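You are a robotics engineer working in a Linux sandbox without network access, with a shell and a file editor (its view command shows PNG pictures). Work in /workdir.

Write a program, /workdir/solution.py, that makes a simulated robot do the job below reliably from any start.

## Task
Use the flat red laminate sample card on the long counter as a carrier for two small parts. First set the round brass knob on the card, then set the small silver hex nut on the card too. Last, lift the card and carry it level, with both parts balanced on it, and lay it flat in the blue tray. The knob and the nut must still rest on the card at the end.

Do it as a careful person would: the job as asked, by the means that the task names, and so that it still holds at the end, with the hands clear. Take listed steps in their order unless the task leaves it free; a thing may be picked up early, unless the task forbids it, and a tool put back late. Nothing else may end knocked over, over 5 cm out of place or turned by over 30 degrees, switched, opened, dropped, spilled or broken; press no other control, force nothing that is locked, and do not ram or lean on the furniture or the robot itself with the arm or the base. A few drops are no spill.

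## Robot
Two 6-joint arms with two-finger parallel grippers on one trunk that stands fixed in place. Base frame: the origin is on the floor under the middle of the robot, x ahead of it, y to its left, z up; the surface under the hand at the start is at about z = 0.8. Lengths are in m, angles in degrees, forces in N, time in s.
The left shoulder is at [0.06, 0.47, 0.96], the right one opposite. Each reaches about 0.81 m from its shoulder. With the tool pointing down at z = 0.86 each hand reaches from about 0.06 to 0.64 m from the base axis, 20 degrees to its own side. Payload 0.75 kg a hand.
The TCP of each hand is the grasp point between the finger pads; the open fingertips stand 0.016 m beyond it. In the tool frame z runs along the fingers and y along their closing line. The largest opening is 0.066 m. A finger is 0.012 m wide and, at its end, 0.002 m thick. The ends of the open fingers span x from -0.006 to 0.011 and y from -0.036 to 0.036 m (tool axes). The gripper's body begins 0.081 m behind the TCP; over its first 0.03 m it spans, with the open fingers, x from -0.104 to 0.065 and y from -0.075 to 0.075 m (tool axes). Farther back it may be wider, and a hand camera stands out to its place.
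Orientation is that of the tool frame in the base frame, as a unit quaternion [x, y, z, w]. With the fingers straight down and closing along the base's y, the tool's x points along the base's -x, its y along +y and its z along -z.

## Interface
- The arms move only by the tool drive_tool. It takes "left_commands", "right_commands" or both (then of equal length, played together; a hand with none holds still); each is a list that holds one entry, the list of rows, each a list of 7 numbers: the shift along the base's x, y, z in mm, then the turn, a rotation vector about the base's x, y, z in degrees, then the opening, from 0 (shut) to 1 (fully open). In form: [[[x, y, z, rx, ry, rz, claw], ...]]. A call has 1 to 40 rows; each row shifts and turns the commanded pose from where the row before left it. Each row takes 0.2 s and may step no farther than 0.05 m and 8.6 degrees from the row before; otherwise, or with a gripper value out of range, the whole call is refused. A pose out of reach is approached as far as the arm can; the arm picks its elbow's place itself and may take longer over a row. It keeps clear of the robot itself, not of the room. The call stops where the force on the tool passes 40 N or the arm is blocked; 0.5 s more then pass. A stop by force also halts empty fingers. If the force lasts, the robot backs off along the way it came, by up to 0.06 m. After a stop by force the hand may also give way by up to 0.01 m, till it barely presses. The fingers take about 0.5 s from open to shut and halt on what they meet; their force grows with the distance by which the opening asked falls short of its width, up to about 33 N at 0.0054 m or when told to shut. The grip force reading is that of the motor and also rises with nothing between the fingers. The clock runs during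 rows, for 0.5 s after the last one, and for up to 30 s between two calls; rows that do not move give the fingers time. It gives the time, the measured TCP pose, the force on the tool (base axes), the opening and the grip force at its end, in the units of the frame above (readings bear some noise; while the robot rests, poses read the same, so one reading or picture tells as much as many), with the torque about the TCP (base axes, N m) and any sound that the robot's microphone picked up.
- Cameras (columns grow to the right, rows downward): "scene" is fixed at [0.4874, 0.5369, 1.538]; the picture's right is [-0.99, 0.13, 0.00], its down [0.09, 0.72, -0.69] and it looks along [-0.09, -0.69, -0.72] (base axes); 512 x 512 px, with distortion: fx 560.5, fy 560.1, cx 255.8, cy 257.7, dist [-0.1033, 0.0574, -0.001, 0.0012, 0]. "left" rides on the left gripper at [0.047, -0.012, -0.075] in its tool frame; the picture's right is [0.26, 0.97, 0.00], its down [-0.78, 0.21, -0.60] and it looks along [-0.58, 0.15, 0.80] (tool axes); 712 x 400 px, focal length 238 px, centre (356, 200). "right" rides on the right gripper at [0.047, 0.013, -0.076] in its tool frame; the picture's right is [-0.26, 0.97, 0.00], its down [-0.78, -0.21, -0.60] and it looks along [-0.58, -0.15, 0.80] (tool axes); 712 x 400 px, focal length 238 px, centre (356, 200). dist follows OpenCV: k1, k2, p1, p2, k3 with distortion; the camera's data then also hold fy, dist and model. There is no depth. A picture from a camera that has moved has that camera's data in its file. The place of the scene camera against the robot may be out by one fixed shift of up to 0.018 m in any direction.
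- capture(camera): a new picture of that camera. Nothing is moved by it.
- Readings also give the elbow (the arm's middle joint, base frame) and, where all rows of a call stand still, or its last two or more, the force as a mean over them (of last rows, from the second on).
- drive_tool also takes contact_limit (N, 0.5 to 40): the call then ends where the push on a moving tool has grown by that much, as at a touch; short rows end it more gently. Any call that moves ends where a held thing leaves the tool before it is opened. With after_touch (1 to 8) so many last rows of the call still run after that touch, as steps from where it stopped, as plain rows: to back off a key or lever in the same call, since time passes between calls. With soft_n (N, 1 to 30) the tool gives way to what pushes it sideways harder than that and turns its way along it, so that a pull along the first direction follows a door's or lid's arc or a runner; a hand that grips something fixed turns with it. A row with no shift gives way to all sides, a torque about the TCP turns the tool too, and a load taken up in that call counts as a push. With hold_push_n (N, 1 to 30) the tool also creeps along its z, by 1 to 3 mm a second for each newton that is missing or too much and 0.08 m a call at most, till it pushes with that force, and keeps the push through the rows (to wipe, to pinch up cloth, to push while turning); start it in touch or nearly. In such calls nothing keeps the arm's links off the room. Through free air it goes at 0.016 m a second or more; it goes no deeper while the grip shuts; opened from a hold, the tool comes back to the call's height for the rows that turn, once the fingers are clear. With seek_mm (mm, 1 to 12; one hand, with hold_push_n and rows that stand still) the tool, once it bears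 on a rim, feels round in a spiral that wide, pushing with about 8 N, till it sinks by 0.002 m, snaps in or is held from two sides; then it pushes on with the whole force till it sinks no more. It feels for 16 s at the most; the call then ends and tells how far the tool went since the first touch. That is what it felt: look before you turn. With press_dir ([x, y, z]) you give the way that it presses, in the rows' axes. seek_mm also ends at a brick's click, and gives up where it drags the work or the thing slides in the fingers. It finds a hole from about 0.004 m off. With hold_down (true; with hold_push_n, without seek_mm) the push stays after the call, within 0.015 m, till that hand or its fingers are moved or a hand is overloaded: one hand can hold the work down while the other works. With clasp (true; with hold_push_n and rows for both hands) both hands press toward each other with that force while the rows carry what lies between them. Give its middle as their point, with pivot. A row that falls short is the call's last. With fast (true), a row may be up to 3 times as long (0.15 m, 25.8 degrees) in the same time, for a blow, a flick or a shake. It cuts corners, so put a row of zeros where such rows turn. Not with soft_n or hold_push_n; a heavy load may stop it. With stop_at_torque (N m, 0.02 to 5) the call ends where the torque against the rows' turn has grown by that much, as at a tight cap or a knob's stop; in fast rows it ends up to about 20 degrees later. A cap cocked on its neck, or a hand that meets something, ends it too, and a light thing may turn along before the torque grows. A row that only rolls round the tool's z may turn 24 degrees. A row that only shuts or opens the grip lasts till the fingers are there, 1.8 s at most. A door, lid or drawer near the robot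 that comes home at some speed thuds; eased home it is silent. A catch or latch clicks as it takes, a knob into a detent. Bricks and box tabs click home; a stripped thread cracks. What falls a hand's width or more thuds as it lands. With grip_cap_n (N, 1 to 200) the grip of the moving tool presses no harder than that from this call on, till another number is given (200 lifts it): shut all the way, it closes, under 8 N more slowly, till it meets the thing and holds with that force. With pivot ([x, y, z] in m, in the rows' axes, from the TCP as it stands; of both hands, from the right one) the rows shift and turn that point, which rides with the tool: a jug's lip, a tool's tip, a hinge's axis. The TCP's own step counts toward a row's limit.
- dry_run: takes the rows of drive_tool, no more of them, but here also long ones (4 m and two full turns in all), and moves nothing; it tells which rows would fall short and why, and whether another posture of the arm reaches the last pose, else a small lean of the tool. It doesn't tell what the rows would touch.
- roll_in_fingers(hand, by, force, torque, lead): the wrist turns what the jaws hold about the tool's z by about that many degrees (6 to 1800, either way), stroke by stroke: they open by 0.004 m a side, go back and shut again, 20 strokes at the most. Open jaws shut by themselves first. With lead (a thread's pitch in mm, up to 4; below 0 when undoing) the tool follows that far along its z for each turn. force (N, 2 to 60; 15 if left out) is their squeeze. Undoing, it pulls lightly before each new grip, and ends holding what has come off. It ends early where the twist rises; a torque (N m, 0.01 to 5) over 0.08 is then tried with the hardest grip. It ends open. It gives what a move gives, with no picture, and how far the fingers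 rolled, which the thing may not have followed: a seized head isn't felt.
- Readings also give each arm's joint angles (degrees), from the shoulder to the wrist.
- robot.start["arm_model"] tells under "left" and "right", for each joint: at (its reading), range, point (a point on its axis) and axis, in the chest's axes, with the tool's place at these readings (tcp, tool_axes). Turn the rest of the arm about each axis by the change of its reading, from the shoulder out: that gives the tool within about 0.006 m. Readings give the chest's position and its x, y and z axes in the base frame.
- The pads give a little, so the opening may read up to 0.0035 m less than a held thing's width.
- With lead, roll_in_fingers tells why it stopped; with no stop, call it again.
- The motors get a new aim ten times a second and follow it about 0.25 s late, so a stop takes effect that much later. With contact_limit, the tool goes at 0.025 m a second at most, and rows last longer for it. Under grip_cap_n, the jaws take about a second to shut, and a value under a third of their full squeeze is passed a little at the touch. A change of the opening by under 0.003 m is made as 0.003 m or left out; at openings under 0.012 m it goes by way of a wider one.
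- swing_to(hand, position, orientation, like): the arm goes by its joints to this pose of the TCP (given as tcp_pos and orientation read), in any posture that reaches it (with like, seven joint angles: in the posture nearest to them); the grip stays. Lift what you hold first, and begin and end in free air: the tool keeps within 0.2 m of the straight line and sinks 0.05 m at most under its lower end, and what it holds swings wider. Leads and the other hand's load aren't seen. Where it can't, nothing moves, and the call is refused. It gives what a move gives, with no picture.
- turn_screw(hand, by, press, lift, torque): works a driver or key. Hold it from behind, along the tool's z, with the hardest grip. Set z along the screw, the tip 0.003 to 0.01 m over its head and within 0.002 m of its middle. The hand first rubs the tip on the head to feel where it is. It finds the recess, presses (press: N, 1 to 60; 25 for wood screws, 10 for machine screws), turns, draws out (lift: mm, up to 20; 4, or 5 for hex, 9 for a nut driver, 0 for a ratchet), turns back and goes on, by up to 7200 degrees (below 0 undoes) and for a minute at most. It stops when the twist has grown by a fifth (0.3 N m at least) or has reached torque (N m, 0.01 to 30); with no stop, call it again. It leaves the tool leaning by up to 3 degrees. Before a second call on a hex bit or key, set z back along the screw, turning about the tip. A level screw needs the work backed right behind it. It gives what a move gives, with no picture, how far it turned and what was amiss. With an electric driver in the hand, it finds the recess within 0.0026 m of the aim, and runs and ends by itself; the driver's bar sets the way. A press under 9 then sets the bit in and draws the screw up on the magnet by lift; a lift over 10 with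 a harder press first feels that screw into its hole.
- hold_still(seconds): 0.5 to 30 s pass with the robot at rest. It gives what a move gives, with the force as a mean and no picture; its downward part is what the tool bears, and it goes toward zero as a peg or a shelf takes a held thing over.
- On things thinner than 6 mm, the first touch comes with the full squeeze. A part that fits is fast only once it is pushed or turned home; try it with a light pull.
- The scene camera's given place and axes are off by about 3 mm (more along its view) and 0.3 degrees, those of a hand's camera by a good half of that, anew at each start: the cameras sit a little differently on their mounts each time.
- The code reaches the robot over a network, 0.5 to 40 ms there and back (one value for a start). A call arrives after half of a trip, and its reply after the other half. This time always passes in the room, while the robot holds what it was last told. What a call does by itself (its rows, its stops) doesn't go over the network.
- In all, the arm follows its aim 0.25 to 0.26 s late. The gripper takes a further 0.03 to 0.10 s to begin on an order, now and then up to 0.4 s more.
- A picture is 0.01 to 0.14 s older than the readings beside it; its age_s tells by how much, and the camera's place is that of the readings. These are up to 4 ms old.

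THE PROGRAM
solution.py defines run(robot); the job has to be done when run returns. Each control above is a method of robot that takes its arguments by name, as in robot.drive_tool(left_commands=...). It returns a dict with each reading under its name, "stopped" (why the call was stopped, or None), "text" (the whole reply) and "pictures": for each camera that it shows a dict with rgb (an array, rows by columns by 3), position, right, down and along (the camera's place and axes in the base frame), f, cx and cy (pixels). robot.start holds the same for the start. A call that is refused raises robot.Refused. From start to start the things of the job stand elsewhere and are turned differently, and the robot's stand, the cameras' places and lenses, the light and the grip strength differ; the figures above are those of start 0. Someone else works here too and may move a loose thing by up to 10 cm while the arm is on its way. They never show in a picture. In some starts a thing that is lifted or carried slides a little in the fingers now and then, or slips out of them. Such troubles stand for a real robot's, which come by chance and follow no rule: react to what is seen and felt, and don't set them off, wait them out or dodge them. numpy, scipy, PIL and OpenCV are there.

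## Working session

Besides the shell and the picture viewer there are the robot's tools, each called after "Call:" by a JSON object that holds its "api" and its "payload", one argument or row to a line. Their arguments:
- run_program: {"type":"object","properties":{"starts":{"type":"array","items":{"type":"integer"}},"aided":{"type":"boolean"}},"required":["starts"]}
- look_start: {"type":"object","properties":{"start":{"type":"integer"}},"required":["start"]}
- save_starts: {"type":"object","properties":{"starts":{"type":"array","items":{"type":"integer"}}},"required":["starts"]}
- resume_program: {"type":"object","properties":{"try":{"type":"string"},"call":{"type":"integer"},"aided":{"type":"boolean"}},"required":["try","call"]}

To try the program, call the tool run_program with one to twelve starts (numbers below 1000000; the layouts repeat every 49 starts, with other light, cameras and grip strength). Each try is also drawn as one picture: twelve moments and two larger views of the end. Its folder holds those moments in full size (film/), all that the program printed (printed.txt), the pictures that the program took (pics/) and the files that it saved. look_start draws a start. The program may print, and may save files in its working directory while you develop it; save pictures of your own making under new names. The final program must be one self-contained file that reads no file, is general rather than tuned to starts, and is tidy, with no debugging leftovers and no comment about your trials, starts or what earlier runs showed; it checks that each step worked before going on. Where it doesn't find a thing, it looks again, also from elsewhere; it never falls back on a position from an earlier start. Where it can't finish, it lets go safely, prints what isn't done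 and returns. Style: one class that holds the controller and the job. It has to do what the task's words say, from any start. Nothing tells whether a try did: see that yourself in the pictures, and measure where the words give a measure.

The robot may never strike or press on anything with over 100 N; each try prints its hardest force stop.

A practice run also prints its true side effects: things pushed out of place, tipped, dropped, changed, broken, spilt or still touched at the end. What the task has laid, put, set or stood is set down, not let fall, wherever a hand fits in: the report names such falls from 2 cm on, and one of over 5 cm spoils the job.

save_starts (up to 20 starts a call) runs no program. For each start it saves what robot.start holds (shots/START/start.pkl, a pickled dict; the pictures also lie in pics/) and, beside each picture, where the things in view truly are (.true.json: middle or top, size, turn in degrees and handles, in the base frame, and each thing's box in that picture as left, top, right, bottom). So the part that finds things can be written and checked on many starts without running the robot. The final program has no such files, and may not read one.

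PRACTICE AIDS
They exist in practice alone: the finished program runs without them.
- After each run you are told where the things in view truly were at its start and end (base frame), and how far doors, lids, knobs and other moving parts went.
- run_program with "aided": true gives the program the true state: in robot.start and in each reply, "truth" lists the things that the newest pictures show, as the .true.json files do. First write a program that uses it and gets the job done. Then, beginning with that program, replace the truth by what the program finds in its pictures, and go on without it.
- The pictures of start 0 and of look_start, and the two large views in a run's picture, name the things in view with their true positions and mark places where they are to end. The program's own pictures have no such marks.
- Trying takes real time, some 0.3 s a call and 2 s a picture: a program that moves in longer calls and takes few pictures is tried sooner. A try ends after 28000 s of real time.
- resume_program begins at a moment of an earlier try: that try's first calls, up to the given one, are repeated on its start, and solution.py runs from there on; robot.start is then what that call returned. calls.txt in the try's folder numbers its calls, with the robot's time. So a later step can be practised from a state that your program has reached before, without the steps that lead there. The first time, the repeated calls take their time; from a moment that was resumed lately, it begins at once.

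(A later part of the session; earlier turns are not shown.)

View /workdir/m0.jpg

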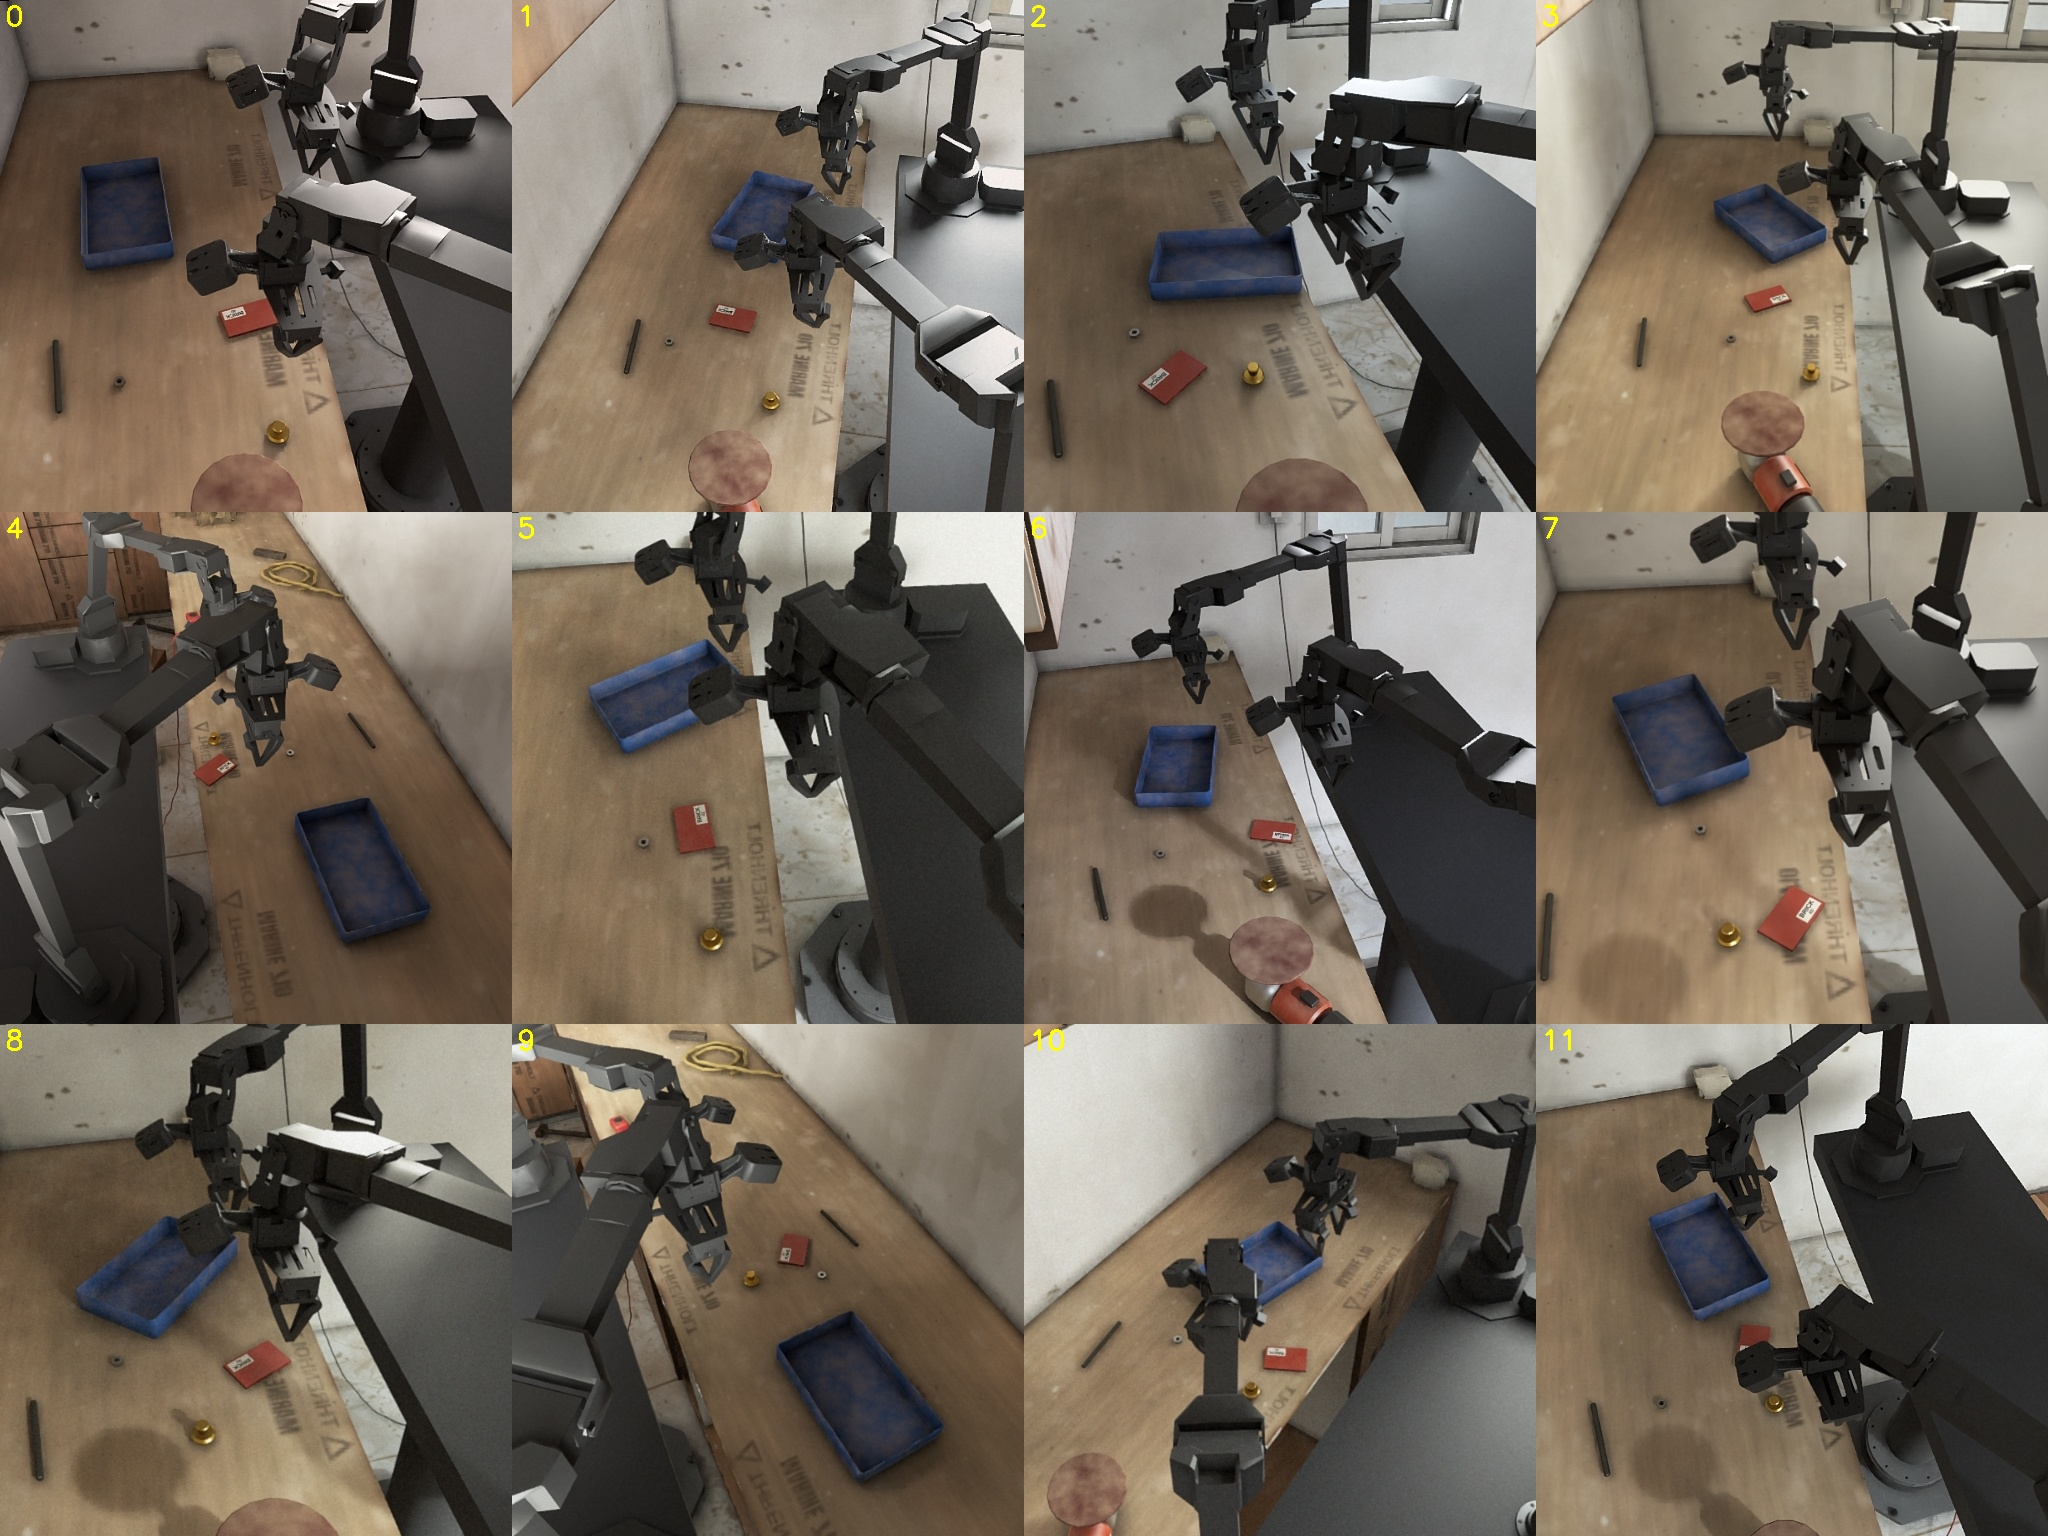

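```bash
cd /workdir; cat > an1.py <<'E'
import json,pickle,numpy as np
from scipy.optimize import least_squares
from scipy.spatial.transform import Rotation as Ro
np.set_printoptions(precision=1,suppress=True,linewidth=200)
L=np.array([.06,.47]);R=np.array([.06,-.47])
for s in range(49):
    T={}
    for c in ['scene','left','right']:
        for t in json.load(open(f'shots/{s}/pics/000_{c}.true.json'))['things']:
            T.setdefault(t['name'],t)
    o=f'{s:2d}'
    for n in ['laminate sample','cabinet knob','hex nut','parts tray']:
        if n not in T: continue
        p=np.array(T[n]['centre'][:2])
        o+=f' | {n[:3]} L{np.linalg.norm(p-L):.2f} R{np.linalg.norm(p-R):.2f}'
        if n.startswith('lam'):
            f=lambda S:(T[n]['yaw']-np.degrees(np.arctan2(*(p-S)[::-1]))+90)%180-90
            o+=f' aL{f(L):4.0f} aR{f(R):4.0f}'
    print(o)
E
python3 an1.py
python3 -c "
import cv2,numpy as np
ims=[]
for s in [1,2,3,4,5,6]:
    ims.append(np.hstack([cv2.imread(f'shots/{s}/pics/000_{c}.png') for c in ['left','right']]))
cv2.imwrite('m.jpg',np.vstack(ims[:4]))
"
```

```text
 0 | lam L0.61 R0.57 aL  66 aR -39 | cab L0.45 R0.74 | hex L0.69 R0.78 | par L0.95 R0.59
 1 | lam L0.64 R0.64 aL  42 aR -53 | cab L0.44 R0.72 | hex L0.67 R0.77 | par L0.90 R0.45
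 2 | lam L0.67 R0.70 aL  78 aR  -9 | cab L0.57 R0.65 | hex L0.77 R0.67 | par L0.77 R0.46
 3 | lam L0.72 R0.50 aL  86 aR -13 | cab L0.49 R0.61 | hex L0.65 R0.63 | par L0.96 R0.40
 4 | lam L0.54 R0.52 aL -82 aR -27 | cab L0.47 R0.61 | hex L0.63 R0.63 | par L0.91 R0.49
 5 | lam L0.62 R0.58 aL -30 aR  47 | cab L0.47 R0.72 | hex L0.66 R0.65 | par L0.89 R0.44
 6 | lam L0.62 R0.46 aL  41 aR -78 | cab L0.52 R0.61 | hex L0.74 R0.63 | par L0.92 R0.45
 7 | lam L0.56 R0.54 aL -67 aR  -4 | cab L0.59 R0.61 | hex L0.76 R0.51 | par L0.95 R0.47
 8 | lam L0.58 R0.54 aL  85 aR -30 | cab L0.55 R0.68 | hex L0.74 R0.64 | par L0.84 R0.47
 9 | lam L0.66 R0.70 aL -83 aR   9 | cab L0.61 R0.59 | hex L0.73 R0.66 | par L0.89 R0.46
10 | lam L0.61 R0.48 aL -89 aR -27 | cab L0.53 R0.57 | hex L0.67 R0.68 | par L0.85 R0.51
11 | lam L0.69 R0.52 aL -53 aR  26 | cab L0.58 R0.60 | hex L0.75 R0.70 | par L0.90 R0.45
12 | lam L0.54 R0.59 aL  79 aR -34 | cab L0.66 R0.73 | hex L0.78 R0.71 | par L0.81 R0.47
13 | lam L0.60 R0.55 aL -50 aR  21 | cab L0.53 R0.73 | hex L0.75 R0.65 | par L0.93 R0.56
14 | lam L0.57 R0.54 aL  69 aR -45 | cab L0.51 R0.64 | hex L0.69 R0.72 | par L0.88 R0.52
15 | lam L0.64 R0.66 aL  39 aR -54 | cab L0.44 R0.66 | hex L0.55 R0.70 | par L0.88 R0.53
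16 | lam L0.60 R0.47 aL -27 aR  30 | cab L0.58 R0.63 | hex L0.70 R0.62 | par L0.84 R0.41
17 | lam L0.67 R0.55 aL -46 aR  33 | cab L0.58 R0.71 | hex L0.71 R0.77 | par L0.91 R0.38
18 | lam L0.59 R0.69 aL  43 aR -51 | cab L0.47 R0.63 | hex L0.68 R0.63 | par L0.88 R0.57
19 | lam L0.66 R0.41 aL  42 aR -79 | cab L0.51 R0.70 | hex L0.70 R0.60 | par L0.91 R0.35
20 | lam L0.53 R0.58 aL -57 aR   7 | cab L0.55 R0.67 | hex L0.74 R0.59 | par L0.90 R0.46
21 | lam L0.54 R0.60 aL   1 aR  70 | cab L0.51 R0.74 | hex L0.73 R0.66 | par L0.78 R0.50
22 | lam L0.58 R0.54 aL -35 aR  30 | cab L0.45 R0.67 | hex L0.68 R0.70 | par L0.87 R0.39
23 | lam L0.54 R0.71 aL -68 aR  16 | cab L0.47 R0.84 | hex L0.70 R0.84 | par L0.73 R0.48
24 | lam L0.73 R0.57 aL -25 aR  63 | cab L0.54 R0.66 | hex L0.63 R0.59 | par L0.95 R0.46
25 | lam L0.58 R0.69 aL -56 aR  29 | cab L0.45 R0.90 | hex L0.66 R0.82 | par L0.73 R0.48
26 | lam L0.57 R0.56 aL  60 aR -53 | cab L0.54 R0.68 | hex L0.78 R0.70 | par L0.75 R0.43
27 | lam L0.56 R0.55 aL  40 aR -77 | cab L0.59 R0.72 | hex L0.69 R0.69 | par L0.83 R0.49
28 | lam L0.61 R0.50 aL -36 aR  29 | cab L0.48 R0.59 | hex L0.60 R0.64 | par L0.99 R0.46
29 | lam L0.61 R0.76 aL  74 aR -11 | cab L0.48 R0.75 | hex L0.70 R0.81 | par L0.73 R0.47
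30 | lam L0.64 R0.52 aL  57 aR -51 | cab L0.49 R0.63 | hex L0.61 R0.65 | par L0.88 R0.55
31 | lam L0.70 R0.49 aL   7 aR  83 | cab L0.54 R0.59 | hex L0.70 R0.64 | par L0.91 R0.41
32 | lam L0.63 R0.60 aL -16 aR  64 | cab L0.58 R0.51 | hex L0.74 R0.56 | par L0.90 R0.49
33 | lam L0.75 R0.64 aL -77 aR  19 | cab L0.51 R0.74 | hex L0.65 R0.62 | par L0.86 R0.43
34 | lam L0.61 R0.50 aL  40 aR -76 | cab L0.56 R0.61 | hex L0.72 R0.59 | par L0.90 R0.36
35 | lam L0.73 R0.62 aL -77 aR  16 | cab L0.53 R0.59 | hex L0.70 R0.73 | par L0.90 R0.50
36 | lam L0.56 R0.57 aL -49 aR  17 | cab L0.48 R0.68 | hex L0.65 R0.63 | par L0.95 R0.54
37 | lam L0.69 R0.66 aL -38 aR  54 | cab L0.48 R0.65 | hex L0.66 R0.76 | par L0.78 R0.43
38 | lam L0.63 R0.67 aL -60 aR  27 | cab L0.63 R0.79 | hex L0.77 R0.68 | par L0.89 R0.51
39 | lam L0.61 R0.47 aL  90 aR -31 | cab L0.46 R0.64 | hex L0.64 R0.57 | par L0.84 R0.40
40 | lam L0.71 R0.62 aL  56 aR -34 | cab L0.50 R0.74 | hex L0.70 R0.74 | par L0.89 R0.45
41 | lam L0.69 R0.69 aL -27 aR  67 | cab L0.52 R0.74 | hex L0.62 R0.79 | par L0.84 R0.49
42 | lam L0.75 R0.52 aL -32 aR  54 | cab L0.51 R0.64 | hex L0.76 R0.60 | par L0.91 R0.38
43 | lam L0.54 R0.78 aL -71 aR  20 | cab L0.48 R0.70 | hex L0.71 R0.74 | par L0.70 R0.43
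44 | lam L0.60 R0.61 aL -58 aR  20 | cab L0.52 R0.59 | hex L0.66 R0.67 | par L0.80 R0.43
45 | lam L0.60 R0.47 aL -39 aR  19 | cab L0.55 R0.70 | par L0.91 R0.33
46 | lam L0.63 R0.51 aL   6 aR  75 | cab L0.47 R0.71 | hex L0.63 R0.67 | par L0.92 R0.46
47 | lam L0.57 R0.52 aL -85 aR -24 | cab L0.49 R0.70 | hex L0.71 R0.75 | par L0.85 R0.42
48 | lam L0.74 R0.62 aL  28 aR -59 | cab L0.48 R0.75 | hex L0.65 R0.58 | par L0.93 R0.45
```

View /workdir/m.jpg

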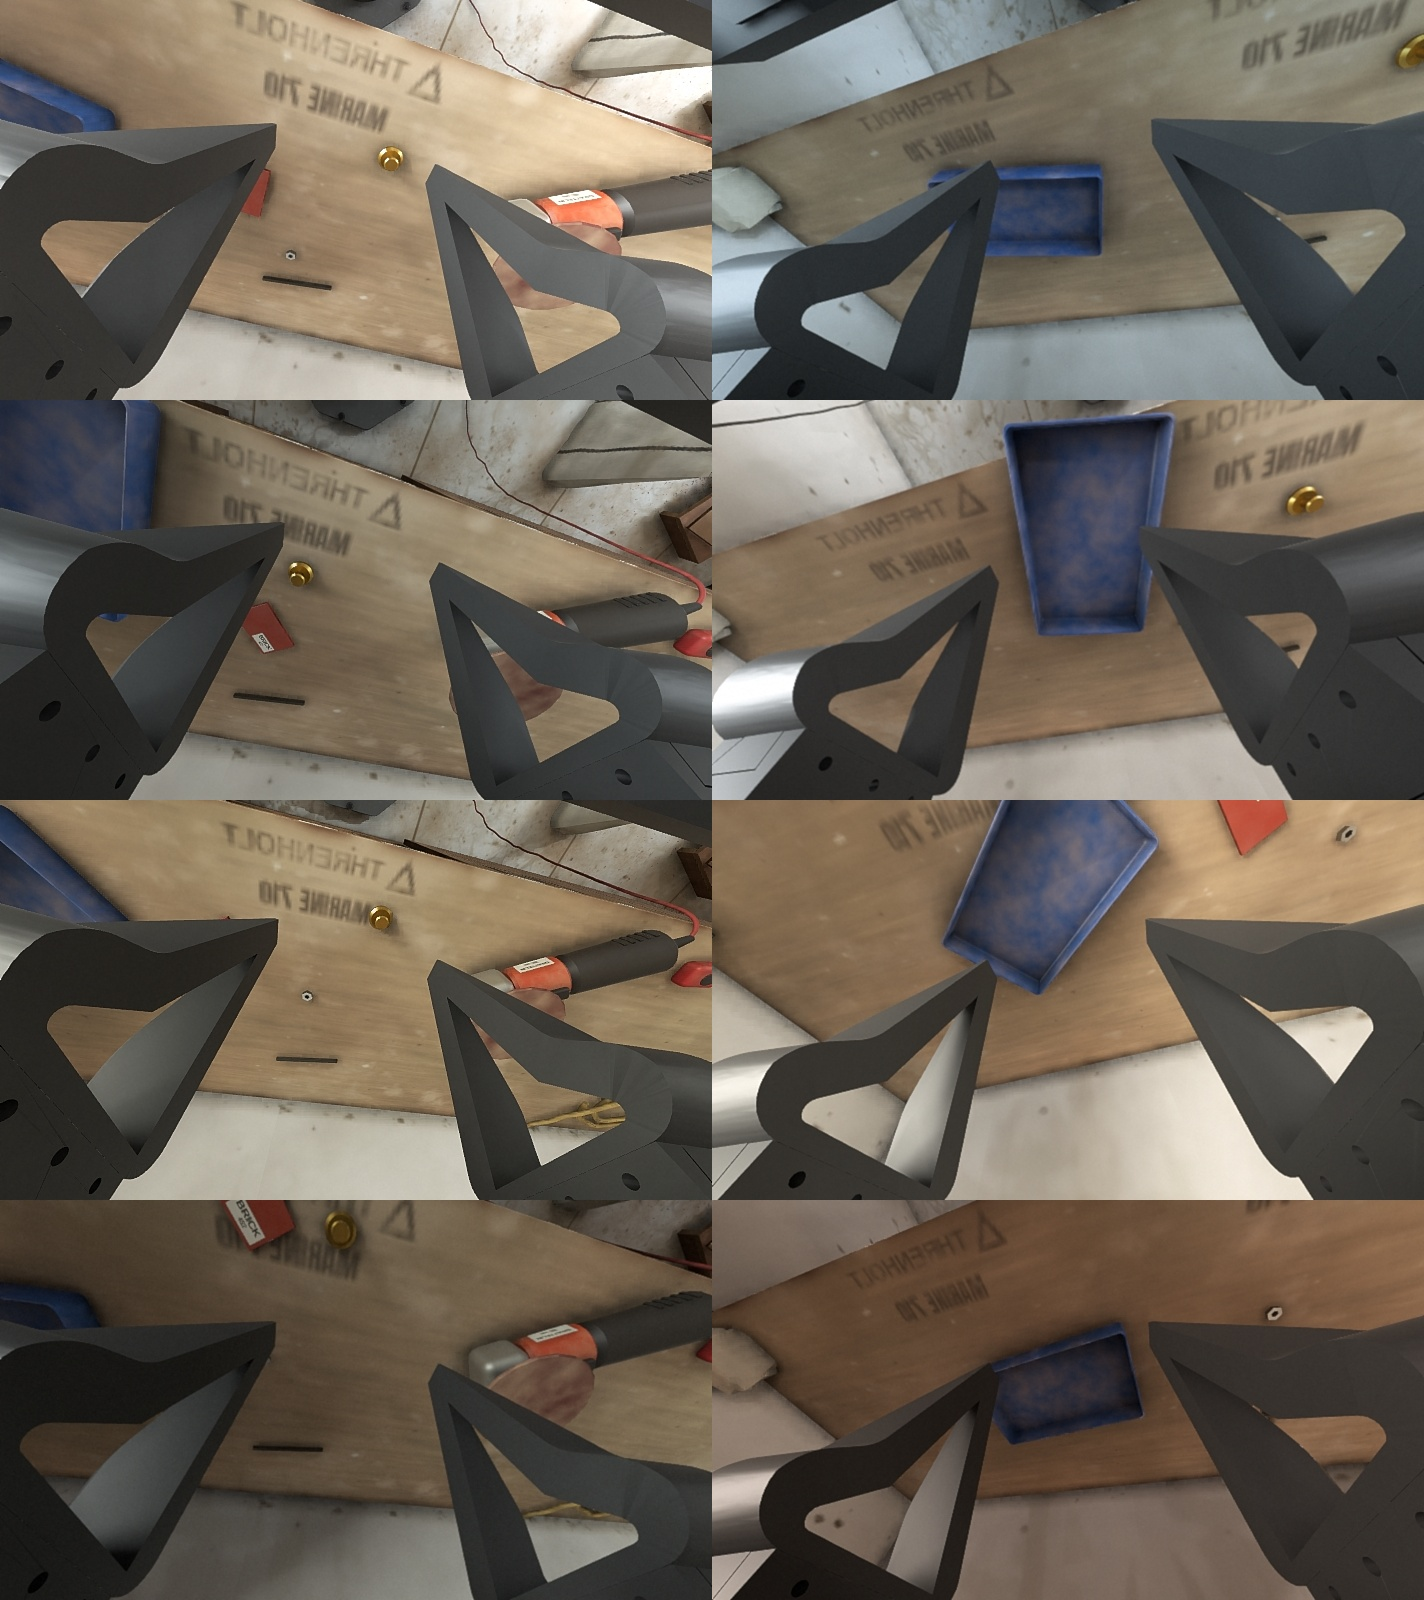

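```bash
cd /workdir; cat shots/1/pics/000_left.true.json; echo; cat > an2.py <<'E'
import json,pickle,numpy as np
from scipy.optimize import least_squares
from scipy.spatial.transform import Rotation as Ro
np.set_printoptions(precision=1,suppress=True,linewidth=200)
def corners(t):
    c=np.array(t['centre']);s=np.array(t['size'])/2
    P=np.array([[a,b,d] for a in(-1,1) for b in(-1,1) for d in (-1,1)])*s
    return c+Ro.from_euler('z',t['yaw'],degrees=True).apply(P)
for s in range(12):
    st=pickle.load(open(f'shots/{s}/start.pkl','rb'))
    for c in ['left','right']:
        p=st['pictures'][c]
        th=[t for t in json.load(open(f'shots/{s}/pics/000_{c}.true.json'))['things'] if t['name'] in('laminate sample','cabinet knob','hex nut','parts tray')]
        Rc=np.array([p['right'],p['down'],p['along']])
        out=[]
        for t in th:
            X=(corners(t)-p['position'])@Rc.T
            uv=X[:,:2]/X[:,2:]*p['f']+[p['cx'],p['cy']]
            out.append((t['name'][:3],np.r_[uv.min(0),uv.max(0)]-t['box']))
        Rt=Ro.from_quat(st[c+'_orientation'])
        print(s,c,p['f'],Rt.inv().apply(p['position']-st[c+'_tcp_pos'])*1000,out)
E
python3 an2.py
```

```text
{"time_s": 0.0, "things": [{"name": "cabinet knob", "centre": [0.386, 0.177, 0.813], "size": [0.032, 0.032, 0.026], "yaw": 17.0, "tilt": 0, "foot_top_z": [0.8, 0.826], "box": [378, 146, 403, 171]}, {"name": "laminate sample", "centre": [0.494, -0.005, 0.803], "size": [0.085, 0.055, 0.006], "yaw": -6.0, "tilt": 0, "foot_top_z": [0.8, 0.806], "box": [241, 168, 271, 218]}, {"name": "hex nut", "centre": [0.603, 0.077, 0.803], "size": [0.018, 0.016, 0.007], "yaw": 160.0, "tilt": 0, "foot_top_z": [0.8, 0.807], "box": [286, 250, 296, 260]}, {"name": "parts tray", "centre": [0.485, -0.318, 0.82], "size": [0.26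, 0.16, 0.04], "yaw": -102.0, "tilt": 0, "foot_top_z": [0.8, 0.84], "box": [0, 58, 115, 134]}, {"name": "disc sander switch", "centre": [0.376, 0.43, 0.871], "moves": "slides", "axis": [0.53, -0.85, 0.0], "now": -0.0, "shut_open": [0.0, 0.012], "box": [604, 227, 622, 241]}, {"name": "disc sander", "centre": [0.373, 0.436, 0.856], "size": [0.291, 0.122, 0.112], "yaw": -58.0, "tilt": 4, "foot_top_z": [0.796, 0.916], "box": [492, 169, 712, 310]}, {"name": "masonry bit", "centre": [0.67, 0.099, 0.805], "size": [0.13, 0.01, 0.01], "yaw": -82.0, "tilt": 15, "foot_top_z": [0.799, 0.811], "box": [262, 276, 332, 291]}]}
0 left 237.9 [ 46.6 -12.7 -75.9] [('cab', array([-12.6,  -5.9,   3.4,  12.8])), ('lam', array([-11.1,   0.3,  -8. ,   1.8])), ('hex', array([-9.3,  2.7, -4.5,  5.6])), ('par', array([-385.8,  -35.8,   -8.9,    9.2]))]Traceback (most recent call last):
  File "/workdir/an2.py", line 19, in <module>
    out.append((t['name'][:3],np.r_[uv.min(0),uv.max(0)]-t['box']))
                                                         ~^^^^^^^
KeyError: 'box'
```

```bash
cd /workdir; cat > exlib.py <<'E'
import numpy as np, pickle, cv2, time
from scipy.spatial.transform import Rotation as Ro
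np.set_printoptions(precision=4,suppress=True,linewidth=200)
SH={'left':np.array([.06,.47,.96]),'right':np.array([.06,-.47,.96])}
def tool_R(yaw,tilt=0):
    """yaw: heading the camera looks to; tilt: fingers lean toward heading (deg)"""
    return Ro.from_euler('z',yaw,degrees=True)*Ro.from_euler('y',180-tilt,degrees=True)
class Ex:
    def __init__(s,robot):
        s.r=robot; s.last=robot.start; s.log=[]; s.claw={'left':1.,'right':1.}
        s.truth={t['name']:t for t in robot.start.get('truth',[])} if isinstance(robot.start.get('truth'),list) else robot.start.get('truth')
    def pos(s,h): return np.array(s.last[h+'_tcp_pos'])
    def rot(s,h): return Ro.from_quat(s.last[h+'_orientation'])
    def rec(s,tag,r):
        s.log.append((tag,r))
        if 'left_tcp_pos' in r: s.last=r
        return r
    def rel(s,h,d,rv=(0,0,0),claw=None,step=.03,astep=7,pad=0,**kw):
        d=np.array(d,float); rv=np.array(rv,float)
        if claw is not None: s.claw[h]=claw
        n=int(max(1,np.ceil(np.linalg.norm(d)/step),np.ceil(np.linalg.norm(rv)/astep)))
        rows=[[*map(float,d*1000/n),*map(float,rv/n),s.claw[h]]]*n+[[0,0,0,0,0,0,s.claw[h]]]*pad
        return s.rec('move',s.r.drive_tool(**{h+'_commands':[rows]},**kw))
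    def go(s,h,p,R,it=1,**kw):
        for i in range(it):
            r=s.rel(h,np.array(p)-s.pos(h),(R*s.rot(h).inv()).as_rotvec(degrees=True),**kw)
            print(h,'t',r['clock'],'err',(s.pos(h)-p)*1000,(s.rot(h)*R.inv()).as_rotvec(degrees=True).round(2),r['stopped'],r[h+'_ft_force'],r[h+'_joint angles'])
        return r
    def cap(s,c,tag=''):
        r=s.r.capture(camera=c); s.log.append(('cap '+c+' '+tag,dict(r,_state={k:v for k,v in s.last.items() if k!='pictures'}))); return r
    def save(s): pickle.dump(s.log,open('log.pkl','wb'))
E
cat > e1.py <<'E'
def run(robot):
    e=Ex(robot)
    print(type(robot.start['truth']), robot.start['truth'])
    r=e.rel('left',[-.05,.12,.08]); print(r['text']); print(r.keys(), r.get('pictures',{}).keys())
    r=e.cap('scene'); print(r['text']); print(r.keys())
    h='right'
    c=np.array([.421,-.024,.803])
    for z in (.95,.9,.86,.835):
        e.go(h,[c[0],c[1],z],tool_R(12,0),it=3)
        r=e.cap(h,str(z))
    e.cap('scene')
    print(r['text'])
    for i in range(4):
        r=e.rel(h,[0,0,0]); print(e.pos(h))
    for i in range(6):
        r=e.rel(h,[.002,0,0]); print(e.pos(h))
    for i in range(6):
        r=e.rel(h,[-.002,0,0]); print(e.pos(h))
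    e.go(h,[c[0],c[1],.9],tool_R(12,0),it=1)
    e.go(h,[.406,.1,.9],tool_R(50,25),it=2)
    e.cap(h);e.cap('scene')
    e.go(h,[.5,-.1,.87],tool_R(40,0),it=2)
    for cl in (1,.6,.3,0):
        r=e.rel(h,[0,0,0],claw=cl,pad=3); print(r[h+'_width'],r[h+'_finger_force']);e.cap(h,'claw')
    for i in range(16):
        r=e.rel(h,[0,0,-.005]); print(e.pos(h),e.rot(h).as_euler('xyz',degrees=True),r[h+'_ft_force'],r['stopped'])
    e.cap(h);e.cap('scene')
    e.rel(h,[0,0,.08])
    print(robot.dry_run(right_commands=[[[300,100,0,0,0,0,1]]])['text'])
    e.save()
E
cat exlib.py e1.py > solution.py
```

```text
(no output)
```

Call:
{"api": "run_program", "payload": {
  "starts": [0],
  "aided": true
}}

```text
start 0: the program ran to its end; ended at 49 s after 70 calls; force stops 0; side effects: none; picture: runs/004_start0/film.png
truly, at the start (base frame, m): cabinet knob middle [0.406, 0.182, 0.813], turned -100.0 degrees; laminate sample middle [0.421, -0.024, 0.803], turned 12.0 degrees; hex nut middle [0.626, 0.072, 0.803], turned -150.0 degrees; parts tray middle [0.625, -0.299, 0.82], turned 95.0 degrees; disc sander switch middle [0.426, 0.38, 0.871], slid to -0.0 (shut 0.0, open 0.012); disc sander middle [0.423, 0.386, 0.856], turned -58.0 degrees; masonry bit middle [0.72, 0.049, 0.805], turned -82.0 degrees
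truly, at the end (base frame, m): cabinet knob middle [0.406, 0.182, 0.813], turned -100.0 degrees; laminate sample middle [0.371, 0.016, 0.803], turned 11.0 degrees; hex nut middle [0.626, 0.072, 0.803], turned -150.0 degrees; parts tray middle [0.625, -0.299, 0.82], turned 95.0 degrees; disc sander switch middle [0.426, 0.38, 0.871], slid to -0.0 (shut 0.0, open 0.012); disc sander middle [0.423, 0.386, 0.856], turned -58.0 degrees; masonry bit middle [0.72, 0.049, 0.805], turned -82.0 degrees
truly, parts that move: disc sander switch slides from 0 (shut) to 12 (open) mm: -0 at the start, -0 to -0 on the way, -0 at the end
8, 0.0, 45.7, 0.0, 80.1, 39.0]
taken
[ 0.4199 -0.0251  0.83  ]
[ 0.4198 -0.0251  0.8299]
[ 0.4197 -0.0251  0.8298]
[ 0.4197 -0.0251  0.8297]
[ 0.4197 -0.0251  0.8301]
[ 0.422  -0.0239  0.8342]
[ 0.4232 -0.0236  0.8344]
[ 0.4252 -0.0236  0.8339]
[ 0.4272 -0.0235  0.8334]
[ 0.4292 -0.0241  0.8339]
[ 0.4293 -0.024   0.8339]
[ 0.4279 -0.0254  0.8308]
[ 0.4262 -0.0263  0.827 ]
[ 0.4246 -0.0265  0.8246]
[ 0.4244 -0.0266  0.8246]
[ 0.4229 -0.027   0.8247]
right t 24.9 err [ -2.9  -0.4 -15.8] [-1.5   1.11  0.06] None [-3.5, -4.5, -9.2] [51.2, 54.1, 0.0, 36.6, 0.0, 91.2, 39.2]
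right t 26.8 err [ 0.7  0.5 21.5] [1.63 0.68 0.9 ] None [-16.5, -29.6, -3.6] [59.4, 55.9, 0.0, 29.9, -2.4, 68.6, 9.2]
right t 27.5 err [1.  3.5 7. ] [1.22 0.02 0.57] None [5.3, 7.3, 5.8] [59.8, 56.8, 0.0, 30.9, -3.6, 66.6, 10.0]
right t 29.9 err [-4.8  0.4 -9.2] [-0.59  0.27  0.13] None [-21.0, -17.8, -4.1] [40.5, 53.1, 0.0, 43.1, -0.3, 84.6, 0.3]
right t 30.6 err [1.  0.4 4.7] [-0.03 -0.25  0.13] None [-24.7, -20.1, -4.2] [40.1, 53.1, 0.0, 40.3, -0.2, 86.4, -0.1]
0.0659 0.0
0.04 0.0
0.02 0.1
0.0 25.5
[ 0.5033 -0.0988  0.8745] [ 179.8446    0.911  -139.8685] [9.5, 7.3, 6.0] None
[ 0.5029 -0.099   0.87  ] [ 179.913     0.764  -139.8679] [0.3, 0.9, 4.3] None
[ 0.5032 -0.0988  0.8654] [ 179.884     1.0186 -139.8683] [8.2, 6.4, 5.5] None
[ 0.5036 -0.0987  0.8619] [ 179.884     1.0186 -139.8683] [7.1, 6.0, 6.5] None
[ 0.5029 -0.0991  0.8561] [ 179.884     1.0186 -139.8683] [6.5, 6.8, 5.0] None
[ 0.5035 -0.0988  0.8523] [ 179.9233    1.1263 -139.8681] [6.2, 6.4, 6.0] None
[ 0.5035 -0.0987  0.8471] [ 179.9233    1.1263 -139.8681] [6.1, 5.8, 5.3] None
[ 0.5035 -0.0987  0.8417] [ 179.9233    1.1263 -139.8681] [6.3, 4.9, 5.4] None
[ 0.5035 -0.0989  0.8364] [ 179.9233    1.1263 -139.8681] [6.1, 5.3, 6.6] None
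[ 0.5032 -0.099   0.8318] [ 179.9233    1.1263 -139.8681] [6.8, 5.0, 5.8] None
[ 0.5032 -0.0991  0.8265] [ 179.9233    1.1263 -139.8681] [7.7, 4.8, 7.1] None
[ 0.5035 -0.0989  0.8223] [ 179.9233    1.1263 -139.8681] [6.6, 5.2, 5.4] None
[ 0.5032 -0.0991  0.817 ] [ 179.9233    1.1263 -139.8681] [6.5, 5.9, 5.7] None
[ 0.5033 -0.0991  0.8165] [ 179.9233    1.1263 -139.8681] [3.4, 3.8, 12.8] None
[ 0.5034 -0.0992  0.8164] [ 179.8943    1.3809 -139.8686] [12.3, 10.8, 18.1] None
[ 0.5035 -0.0992  0.8163] [ 179.8943    1.3809 -139.8686] [8.7, 6.6, 21.7] None
right hand would fall short: row 1 (row 1: the arm is stretched; short by 0.297 m and 0.0 degrees; no clear posture reaches the last pose from here)
```

```bash
cd /workdir; ls runs/004_start0 runs/004_start0/*/; head -c 6000 runs/004_start0/printed.txt; head -20 runs/004_start0/calls.txt
```

```text
runs/004_start0:
calls.txt
film
film.png
log.pkl
pics
printed.txt
solution.py

runs/004_start0/film/:
00_0s.png
01_2s.png
02_7s.png
03_12s.png
04_17s.png
05_22s.png
06_28s.png
07_33s.png
08_39s.png
09_44s.png
10_48s.png
11_49s.png

runs/004_start0/pics/:
000_left.json
000_left.png
000_right.json
000_right.png
000_scene.json
000_scene.png
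002_scene.json
002_scene.png
006_right.json
006_right.png
011_right.json
011_right.png
015_right.json
015_right.png
019_right.json
019_right.png
020_scene.json
020_scene.png
043_right.json
043_right.png
044_scene.json
044_scene.png
048_right.json
048_right.png
051_right.json
051_right.png
053_right.json
053_right.png
055_right.json
055_right.png
074_right.json
074_right.png
075_scene.json
075_scene.png
<class 'list'> [{'name': 'cabinet knob', 'centre': [0.406, 0.182, 0.813], 'size': [0.032, 0.032, 0.026], 'yaw': -100.0, 'tilt': 0, 'foot_top_z': [0.8, 0.826]}, {'name': 'laminate sample', 'centre': [0.421, -0.024, 0.803], 'size': [0.085, 0.055, 0.006], 'yaw': 12.0, 'tilt': 0, 'foot_top_z': [0.8, 0.806]}, {'name': 'hex nut', 'centre': [0.626, 0.072, 0.803], 'size': [0.018, 0.016, 0.007], 'yaw': -150.0, 'tilt': 0, 'foot_top_z': [0.8, 0.807]}, {'name': 'parts tray', 'centre': [0.625, -0.299, 0.82], 'size': [0.26, 0.16, 0.04], 'yaw': 95.0, 'tilt': 0, 'foot_top_z': [0.8, 0.84]}, {'name': 'disc sander switch', 'centre': [0.426, 0.38, 0.871], 'moves': 'slides', 'axis': [0.53, -0.85, 0.0], 'now': -0.0, 'shut_open': [0.0, 0.012]}, {'name': 'disc sander', 'centre': [0.423, 0.386, 0.856], 'size': [0.291, 0.122, 0.112], 'yaw': -58.0, 'tilt': 4, 'foot_top_z': [0.796, 0.916]}, {'name': 'masonry bit', 'centre': [0.72, 0.049, 0.805], 'size': [0.13, 0.01, 0.01], 'yaw': -82.0, 'tilt': 15, 'foot_top_z': [0.799, 0.811]}]
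clock: 1.7
left_tcp_pos: [0.3502, 0.2498, 1.0535]
left_orientation: [0.0, 1.0, 0.004, -0.009]
left_ft_force: [12.2, -10.3, 4.8]
left_wrist_torque: [-0.16, -0.33, 0.03]
left_width: 0.0659
left_finger_force: 0.1
left_joint angles: [37.1, 1.7, 0.0, 89.3, 0.2, 90.2, 37.0]
left_elbow: [0.1139, 0.429, 1.2581]
right_tcp_pos: [0.3282, -0.1312, 1.0426]
right_orientation: [-0.001, 1.0, -0.004, -0.006]
right_ft_force: [-3.3, -4.3, -3.1]
right_wrist_torque: [0.22, -0.31, -0.02]
right_width: 0.0659
right_finger_force: 0.1
right_joint angles: [51.5, 15.0, 0.0, 73.5, 0.2, 92.4, 51.4]
right_elbow: [0.1442, -0.3638, 1.2339]
left joints allow a turn about the tool's z of: [210.0, -130.0]
chest position: [0.0001, -0.0, 0.9601]
chest axes: [[1.0, 0.0, 0.0], [0.0, 1.0, 0.0], [0.0, 0.0, 1.0]]
dict_keys(['stopped', 'text', 'clock', 'left_tcp_pos', 'left_orientation', 'left_ft_force', 'left_wrist_torque', 'left_width', 'left_finger_force', 'left_joint angles', 'left_elbow', 'right_tcp_pos', 'right_orientation', 'right_ft_force', 'right_wrist_torque', 'right_width', 'right_finger_force', 'right_joint angles', 'right_elbow', "left joints allow a turn about the tool's z of", 'chest position', 'chest axes', 'truth', 'pictures']) dict_keys([])
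taken
dict_keys(['stopped', 'text', 'taken', 'truth', 'pictures'])
right t 3.5 err [-2.5 -0.7 -1.1] [ 0.2   0.25 -0.07] None [-19.1, -23.0, -8.6] [51.1, 54.1, 0.0, 24.2, 0.3, 101.8, 39.2]
right t 4.2 err [-0.5  0.7  0.5] [ 0.35 -0.08  0.06] None [-16.7, -20.0, -4.9] [51.0, 56.1, 0.0, 20.0, 0.2, 103.7, 39.0]
right t 5.0 err [ 1.2 -0.3  0.4] [-0.22 -0.14 -0.07] None [-11.5, -13.1, -2.4] [51.0, 58.0, 0.0, 16.1, -0.3, 106.0, 38.9]
right t 6.0 err [ -0.9  -2.3 -19.9] [-1.63  1.21  0.06] None [24.7, 29.4, 0.2] [51.0, 54.5, 0.0, 36.6, -0.1, 91.0, 38.9]
right t 6.7 err [ 0.2 -0.6 -4.6] [-0.62  0.4   0.05] None [2.9, 3.6, -5.7] [51.0, 53.2, 0.0, 36.2, 0.0, 91.3, 38.9]
right t 7.4 err [1.4 1.2 3.9] [ 0.5  -0.41 -0.07] None [24.0, 30.5, 2.0] [51.0, 52.2, 0.0, 36.5, 0.0, 90.8, 38.9]
right t 8.3 err [-0.7 -0.9  9.9] [ 0.62 -0.4  -0.07] None [15.6, 21.2, 3.1] [51.0, 51.5, 0.0, 44.4, 0.1, 83.5, 38.9]
right t 9.2 err [ 0.1 -0.1  9. ] [ 0.98 -0.59 -0.05] None [1.0, 1.3, 2.1] [51.0, 51.5, 0.0, 44.6, 0.1, 82.9, 38.9]
right t 10.0 err [ 0.5 -0.2  2.1] [ 0.04 -0.34  0.05] None [-20.5, -25.8, -2.3] [51.0, 52.8, 0.0, 43.5, -0.1, 83.6, 38.9]
right t 10.7 err [1.4 1.3 3.5] [ 0.38 -0.31  0.05] None [0.9, 0.1, 3.9] [51.0, 54.2, 0.0, 45.2, 0.0, 80.2, 38.9]
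right t 11.4 err [-0.6 -0.3 -3.6] [-0.26  0.32  0.05] None [-13.0, -18.2, 0.6] [51.0, 54.7, 0.0, 45.5, 0.2, 80.2, 38.9]
right t 12.2 err [-1.  -1.2 -4.9] [-0.49  0.29 -0.07] None [9.0, 10.4, 1.2] [51.0, 54.8, 0.0, 45.7, 0.0, 80.1, 39.0]
taken
[ 0.4199 -0.0251  0.83  ]
[ 0.4198 -0.0251  0.8299]
[ 0.4197 -0.0251  0.8298]
[ 0.4197 -0.0251  0.8297]
[ 0.4197 -0.0251  0.8301]
[ 0.422  -0.0239  0.8342]
[ 0.4232 -0.0236  0.8344]
[ 0.4252 -0.0236  0.8339]
[ 0.4272 -0.0235  0.8334]
[ 0.4292 -0.0241  0.8339]
[ 0.4293 -0.024   0.8339]
[ 0.4279 -0.0254  0.8308]
[ 0.4262 -0.0263  0.827 ]
[ 0.4246 -0.0265  0.8246]
[ 0.4244 -0.0266  0.8246]
[ 0.4229 -0.027   0.8247]
right t 24.9 err [ -2.9  -0.4 -15.8] [-1.5   1.11  0.06] None [-3.5, -4.5, -9.2] [51.2, 54.1, 0.0, 36.6, 0.0, 91.2, 39.2]
right t 26.8 err [ 0.7  0.5 21.5] [1.63 0.68 0.9 ] None [-16.5, -29.6, -3.6] [59.4, 55.9, 0.0, 29.9, -2.4, 68.6, 9.2]
right t 27.5 err [1.  3.5 7. ] [1.22 0.02 0.57] None [5.3, 7.3, 5.8] [59.8, 56.8, 0.0, 30.9, -3.6, 66.6, 10.0]
right t 29.9 err [-4.8  0.4 -9.2] [-0.59  0.27  0.13] None [-21.0, -17.8, -4.1] [40.5, 53.1, 0.0, 43.1, -0.3, 84.6, 0.3]
right t 30.6 err [1.  0.4 4.7] [-0.03 -0.25  0.13] None [-24.7, -20.1, -4.2] [40.1, 53.1, 0.0, 40.3, -0.2, 86.4, -0.1]
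0.0659 0.0
0.04 0.0
0.02 0.1
0.0 25.5
[ 0.5033 -0.0988  0.8745] [ 179.8446    0.911  -139.8685] [9.5, 7.3, 6.0] None
[ 0.5029 -0.099   0.87  ] [ 179.913     0.764  -139.8679] [0.3, 0.9, 4.3] None
[ 0.5032 -0.0988  0.8654] [ 179.884     1.0186 -139.8683] [8.2, 6.4, 5.5] None
[ 0.5036 -0.0987  0.8619] [ 179.884     1.0186 -139.8683] [7.1, 6.0, 6.5] None
[ 0.5029 -0.0991  0.8561] [ 179.884     1.0186 -139.8683] [6.5, 6.8, 5.0] None
[ 0.5035 -0.0988  0.8523] [ 179.9233    1.1263 -139.8681] [6.2, 6.4, 6.0] None
[ 0.5035 -0.0987  0.8471] [ 179.9233    1.1263 -139.8681] [6.1, 5.8, 5.3] None
[ 0.5035 -0.0987  0.8417] [ 179.9233    1.1263 -139.8681] [6.3, 4.9, 5.4] None
[ 0.5035 -0.0989  0.8364] [ 179.9233    1.1263 -139.8681] [6.1, 5.3, 6.6] None
[ 0.5032 -0.099   0.8318] [ 179.9233    1.1263 -139.8681] [6.8, 5.0, 5.8] None
[ 0.5032 -0.0991  0.8265] [ 179.9233    1.1263 -139.8681] [7.7, 4.8, 7.1] None
[ 0.5035 -0.0989  0.8223] [ 179.9233    1.1263 -139.8681] [6.6, 5.2, 5.4] None
[ 0.5032 -0.0991  0.817 ] [ 179.9233    1.1263 -139.8681] [6.5, 5.9, 5.7] None
[ 0.5033 -0.0991  0.8165] [ 179.9233    1.1263 -139.8681] [3.4, 3.8, 12.8] None
[ 0.5034 -0.0992  0.8164] [ 179.8943    1.3809 -139.8686] [12.3, 10.8, 18.1] None
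[ 0.5035 -0.0992  0.811 1.7 s drive_tool
2 1.8 s capture
3 3.5 s drive_tool
4 4.2 s drive_tool
5 5.0 s drive_tool
6 5.0 s capture
7 6.0 s drive_tool
8 6.7 s drive_tool
9 7.4 s drive_tool
10 7.4 s capture
11 8.3 s drive_tool
12 9.2 s drive_tool
13 10.0 s drive_tool
14 10.0 s capture
15 10.7 s drive_tool
16 11.4 s drive_tool
17 12.2 s drive_tool
18 12.2 s capture
19 12.2 s capture
20 13.0 s drive_tool
```

View /workdir/runs/004_start0/film.png

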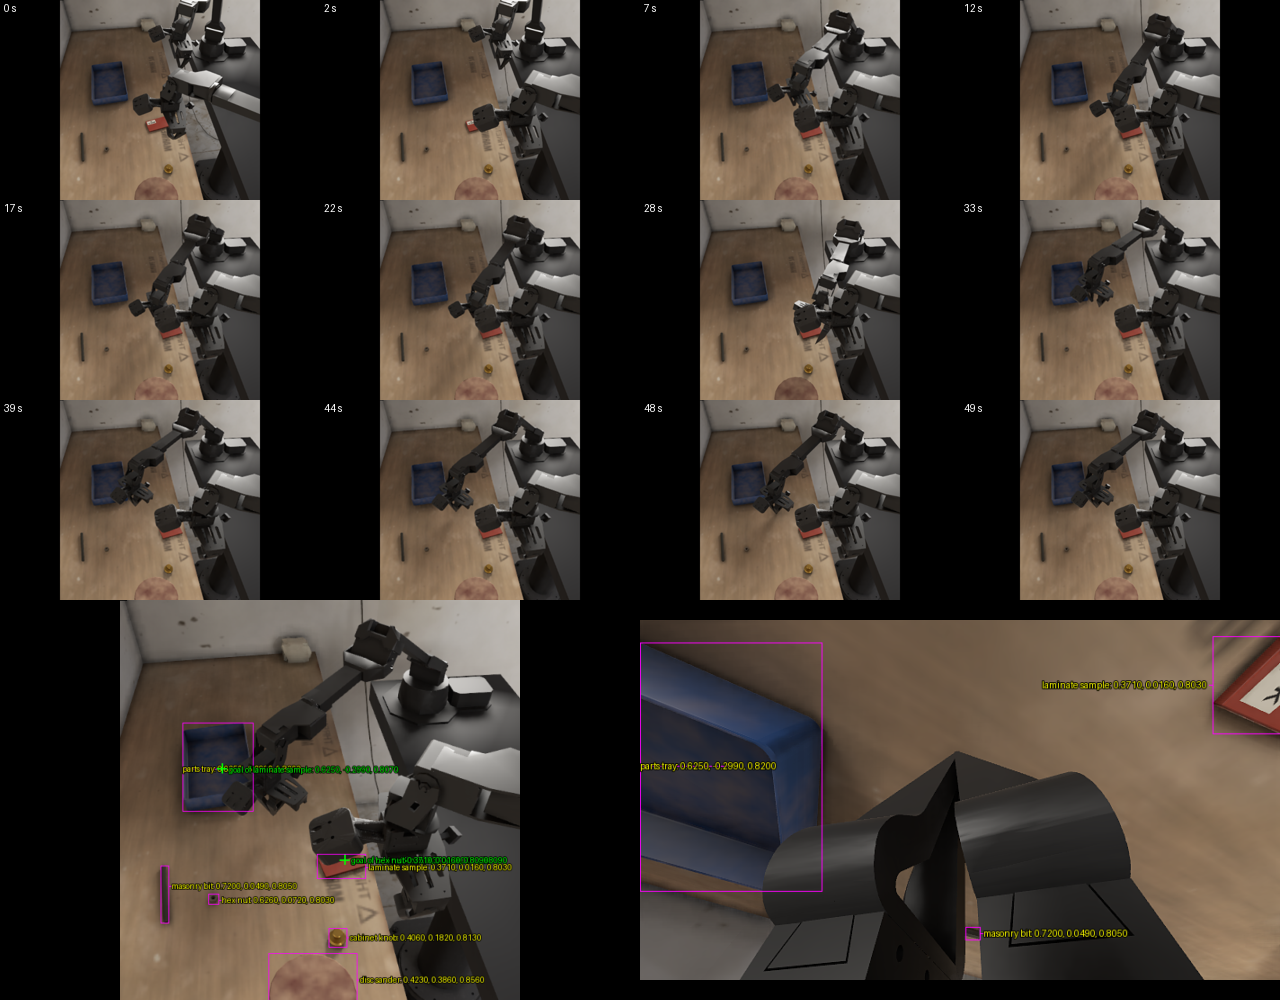

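```bash
cd /workdir; cat > mont.py <<'E'
import sys,cv2,numpy as np,os
# usage: mont.py out cols scale files...
out,cols,sc=sys.argv[1],int(sys.argv[2]),float(sys.argv[3]); fs=sys.argv[4:]
ims=[cv2.resize(cv2.imread(f),None,fx=sc,fy=sc,interpolation=cv2.INTER_AREA if sc<1 else cv2.INTER_CUBIC) for f in fs]
H=max(i.shape[0] for i in ims);W=max(i.shape[1] for i in ims)
rows=(len(ims)+cols-1)//cols
M=np.zeros((rows*H,cols*W,3),np.uint8)
for k,(i,f) in enumerate(zip(ims,fs)):
    cv2.putText(i,os.path.basename(f)[:-4],(5,18),0,.55,(0,255,255),1)
    M[k//cols*H:k//cols*H+i.shape[0],k%cols*W:k%cols*W+i.shape[1]]=i
cv2.imwrite(out,M)
E
cd runs/004_start0/pics; python3 /workdir/mont.py /workdir/m.jpg 2 1 0{06,11,15,19,43,48,51,53,55,74}_right.png
```

```text
(no output)
```

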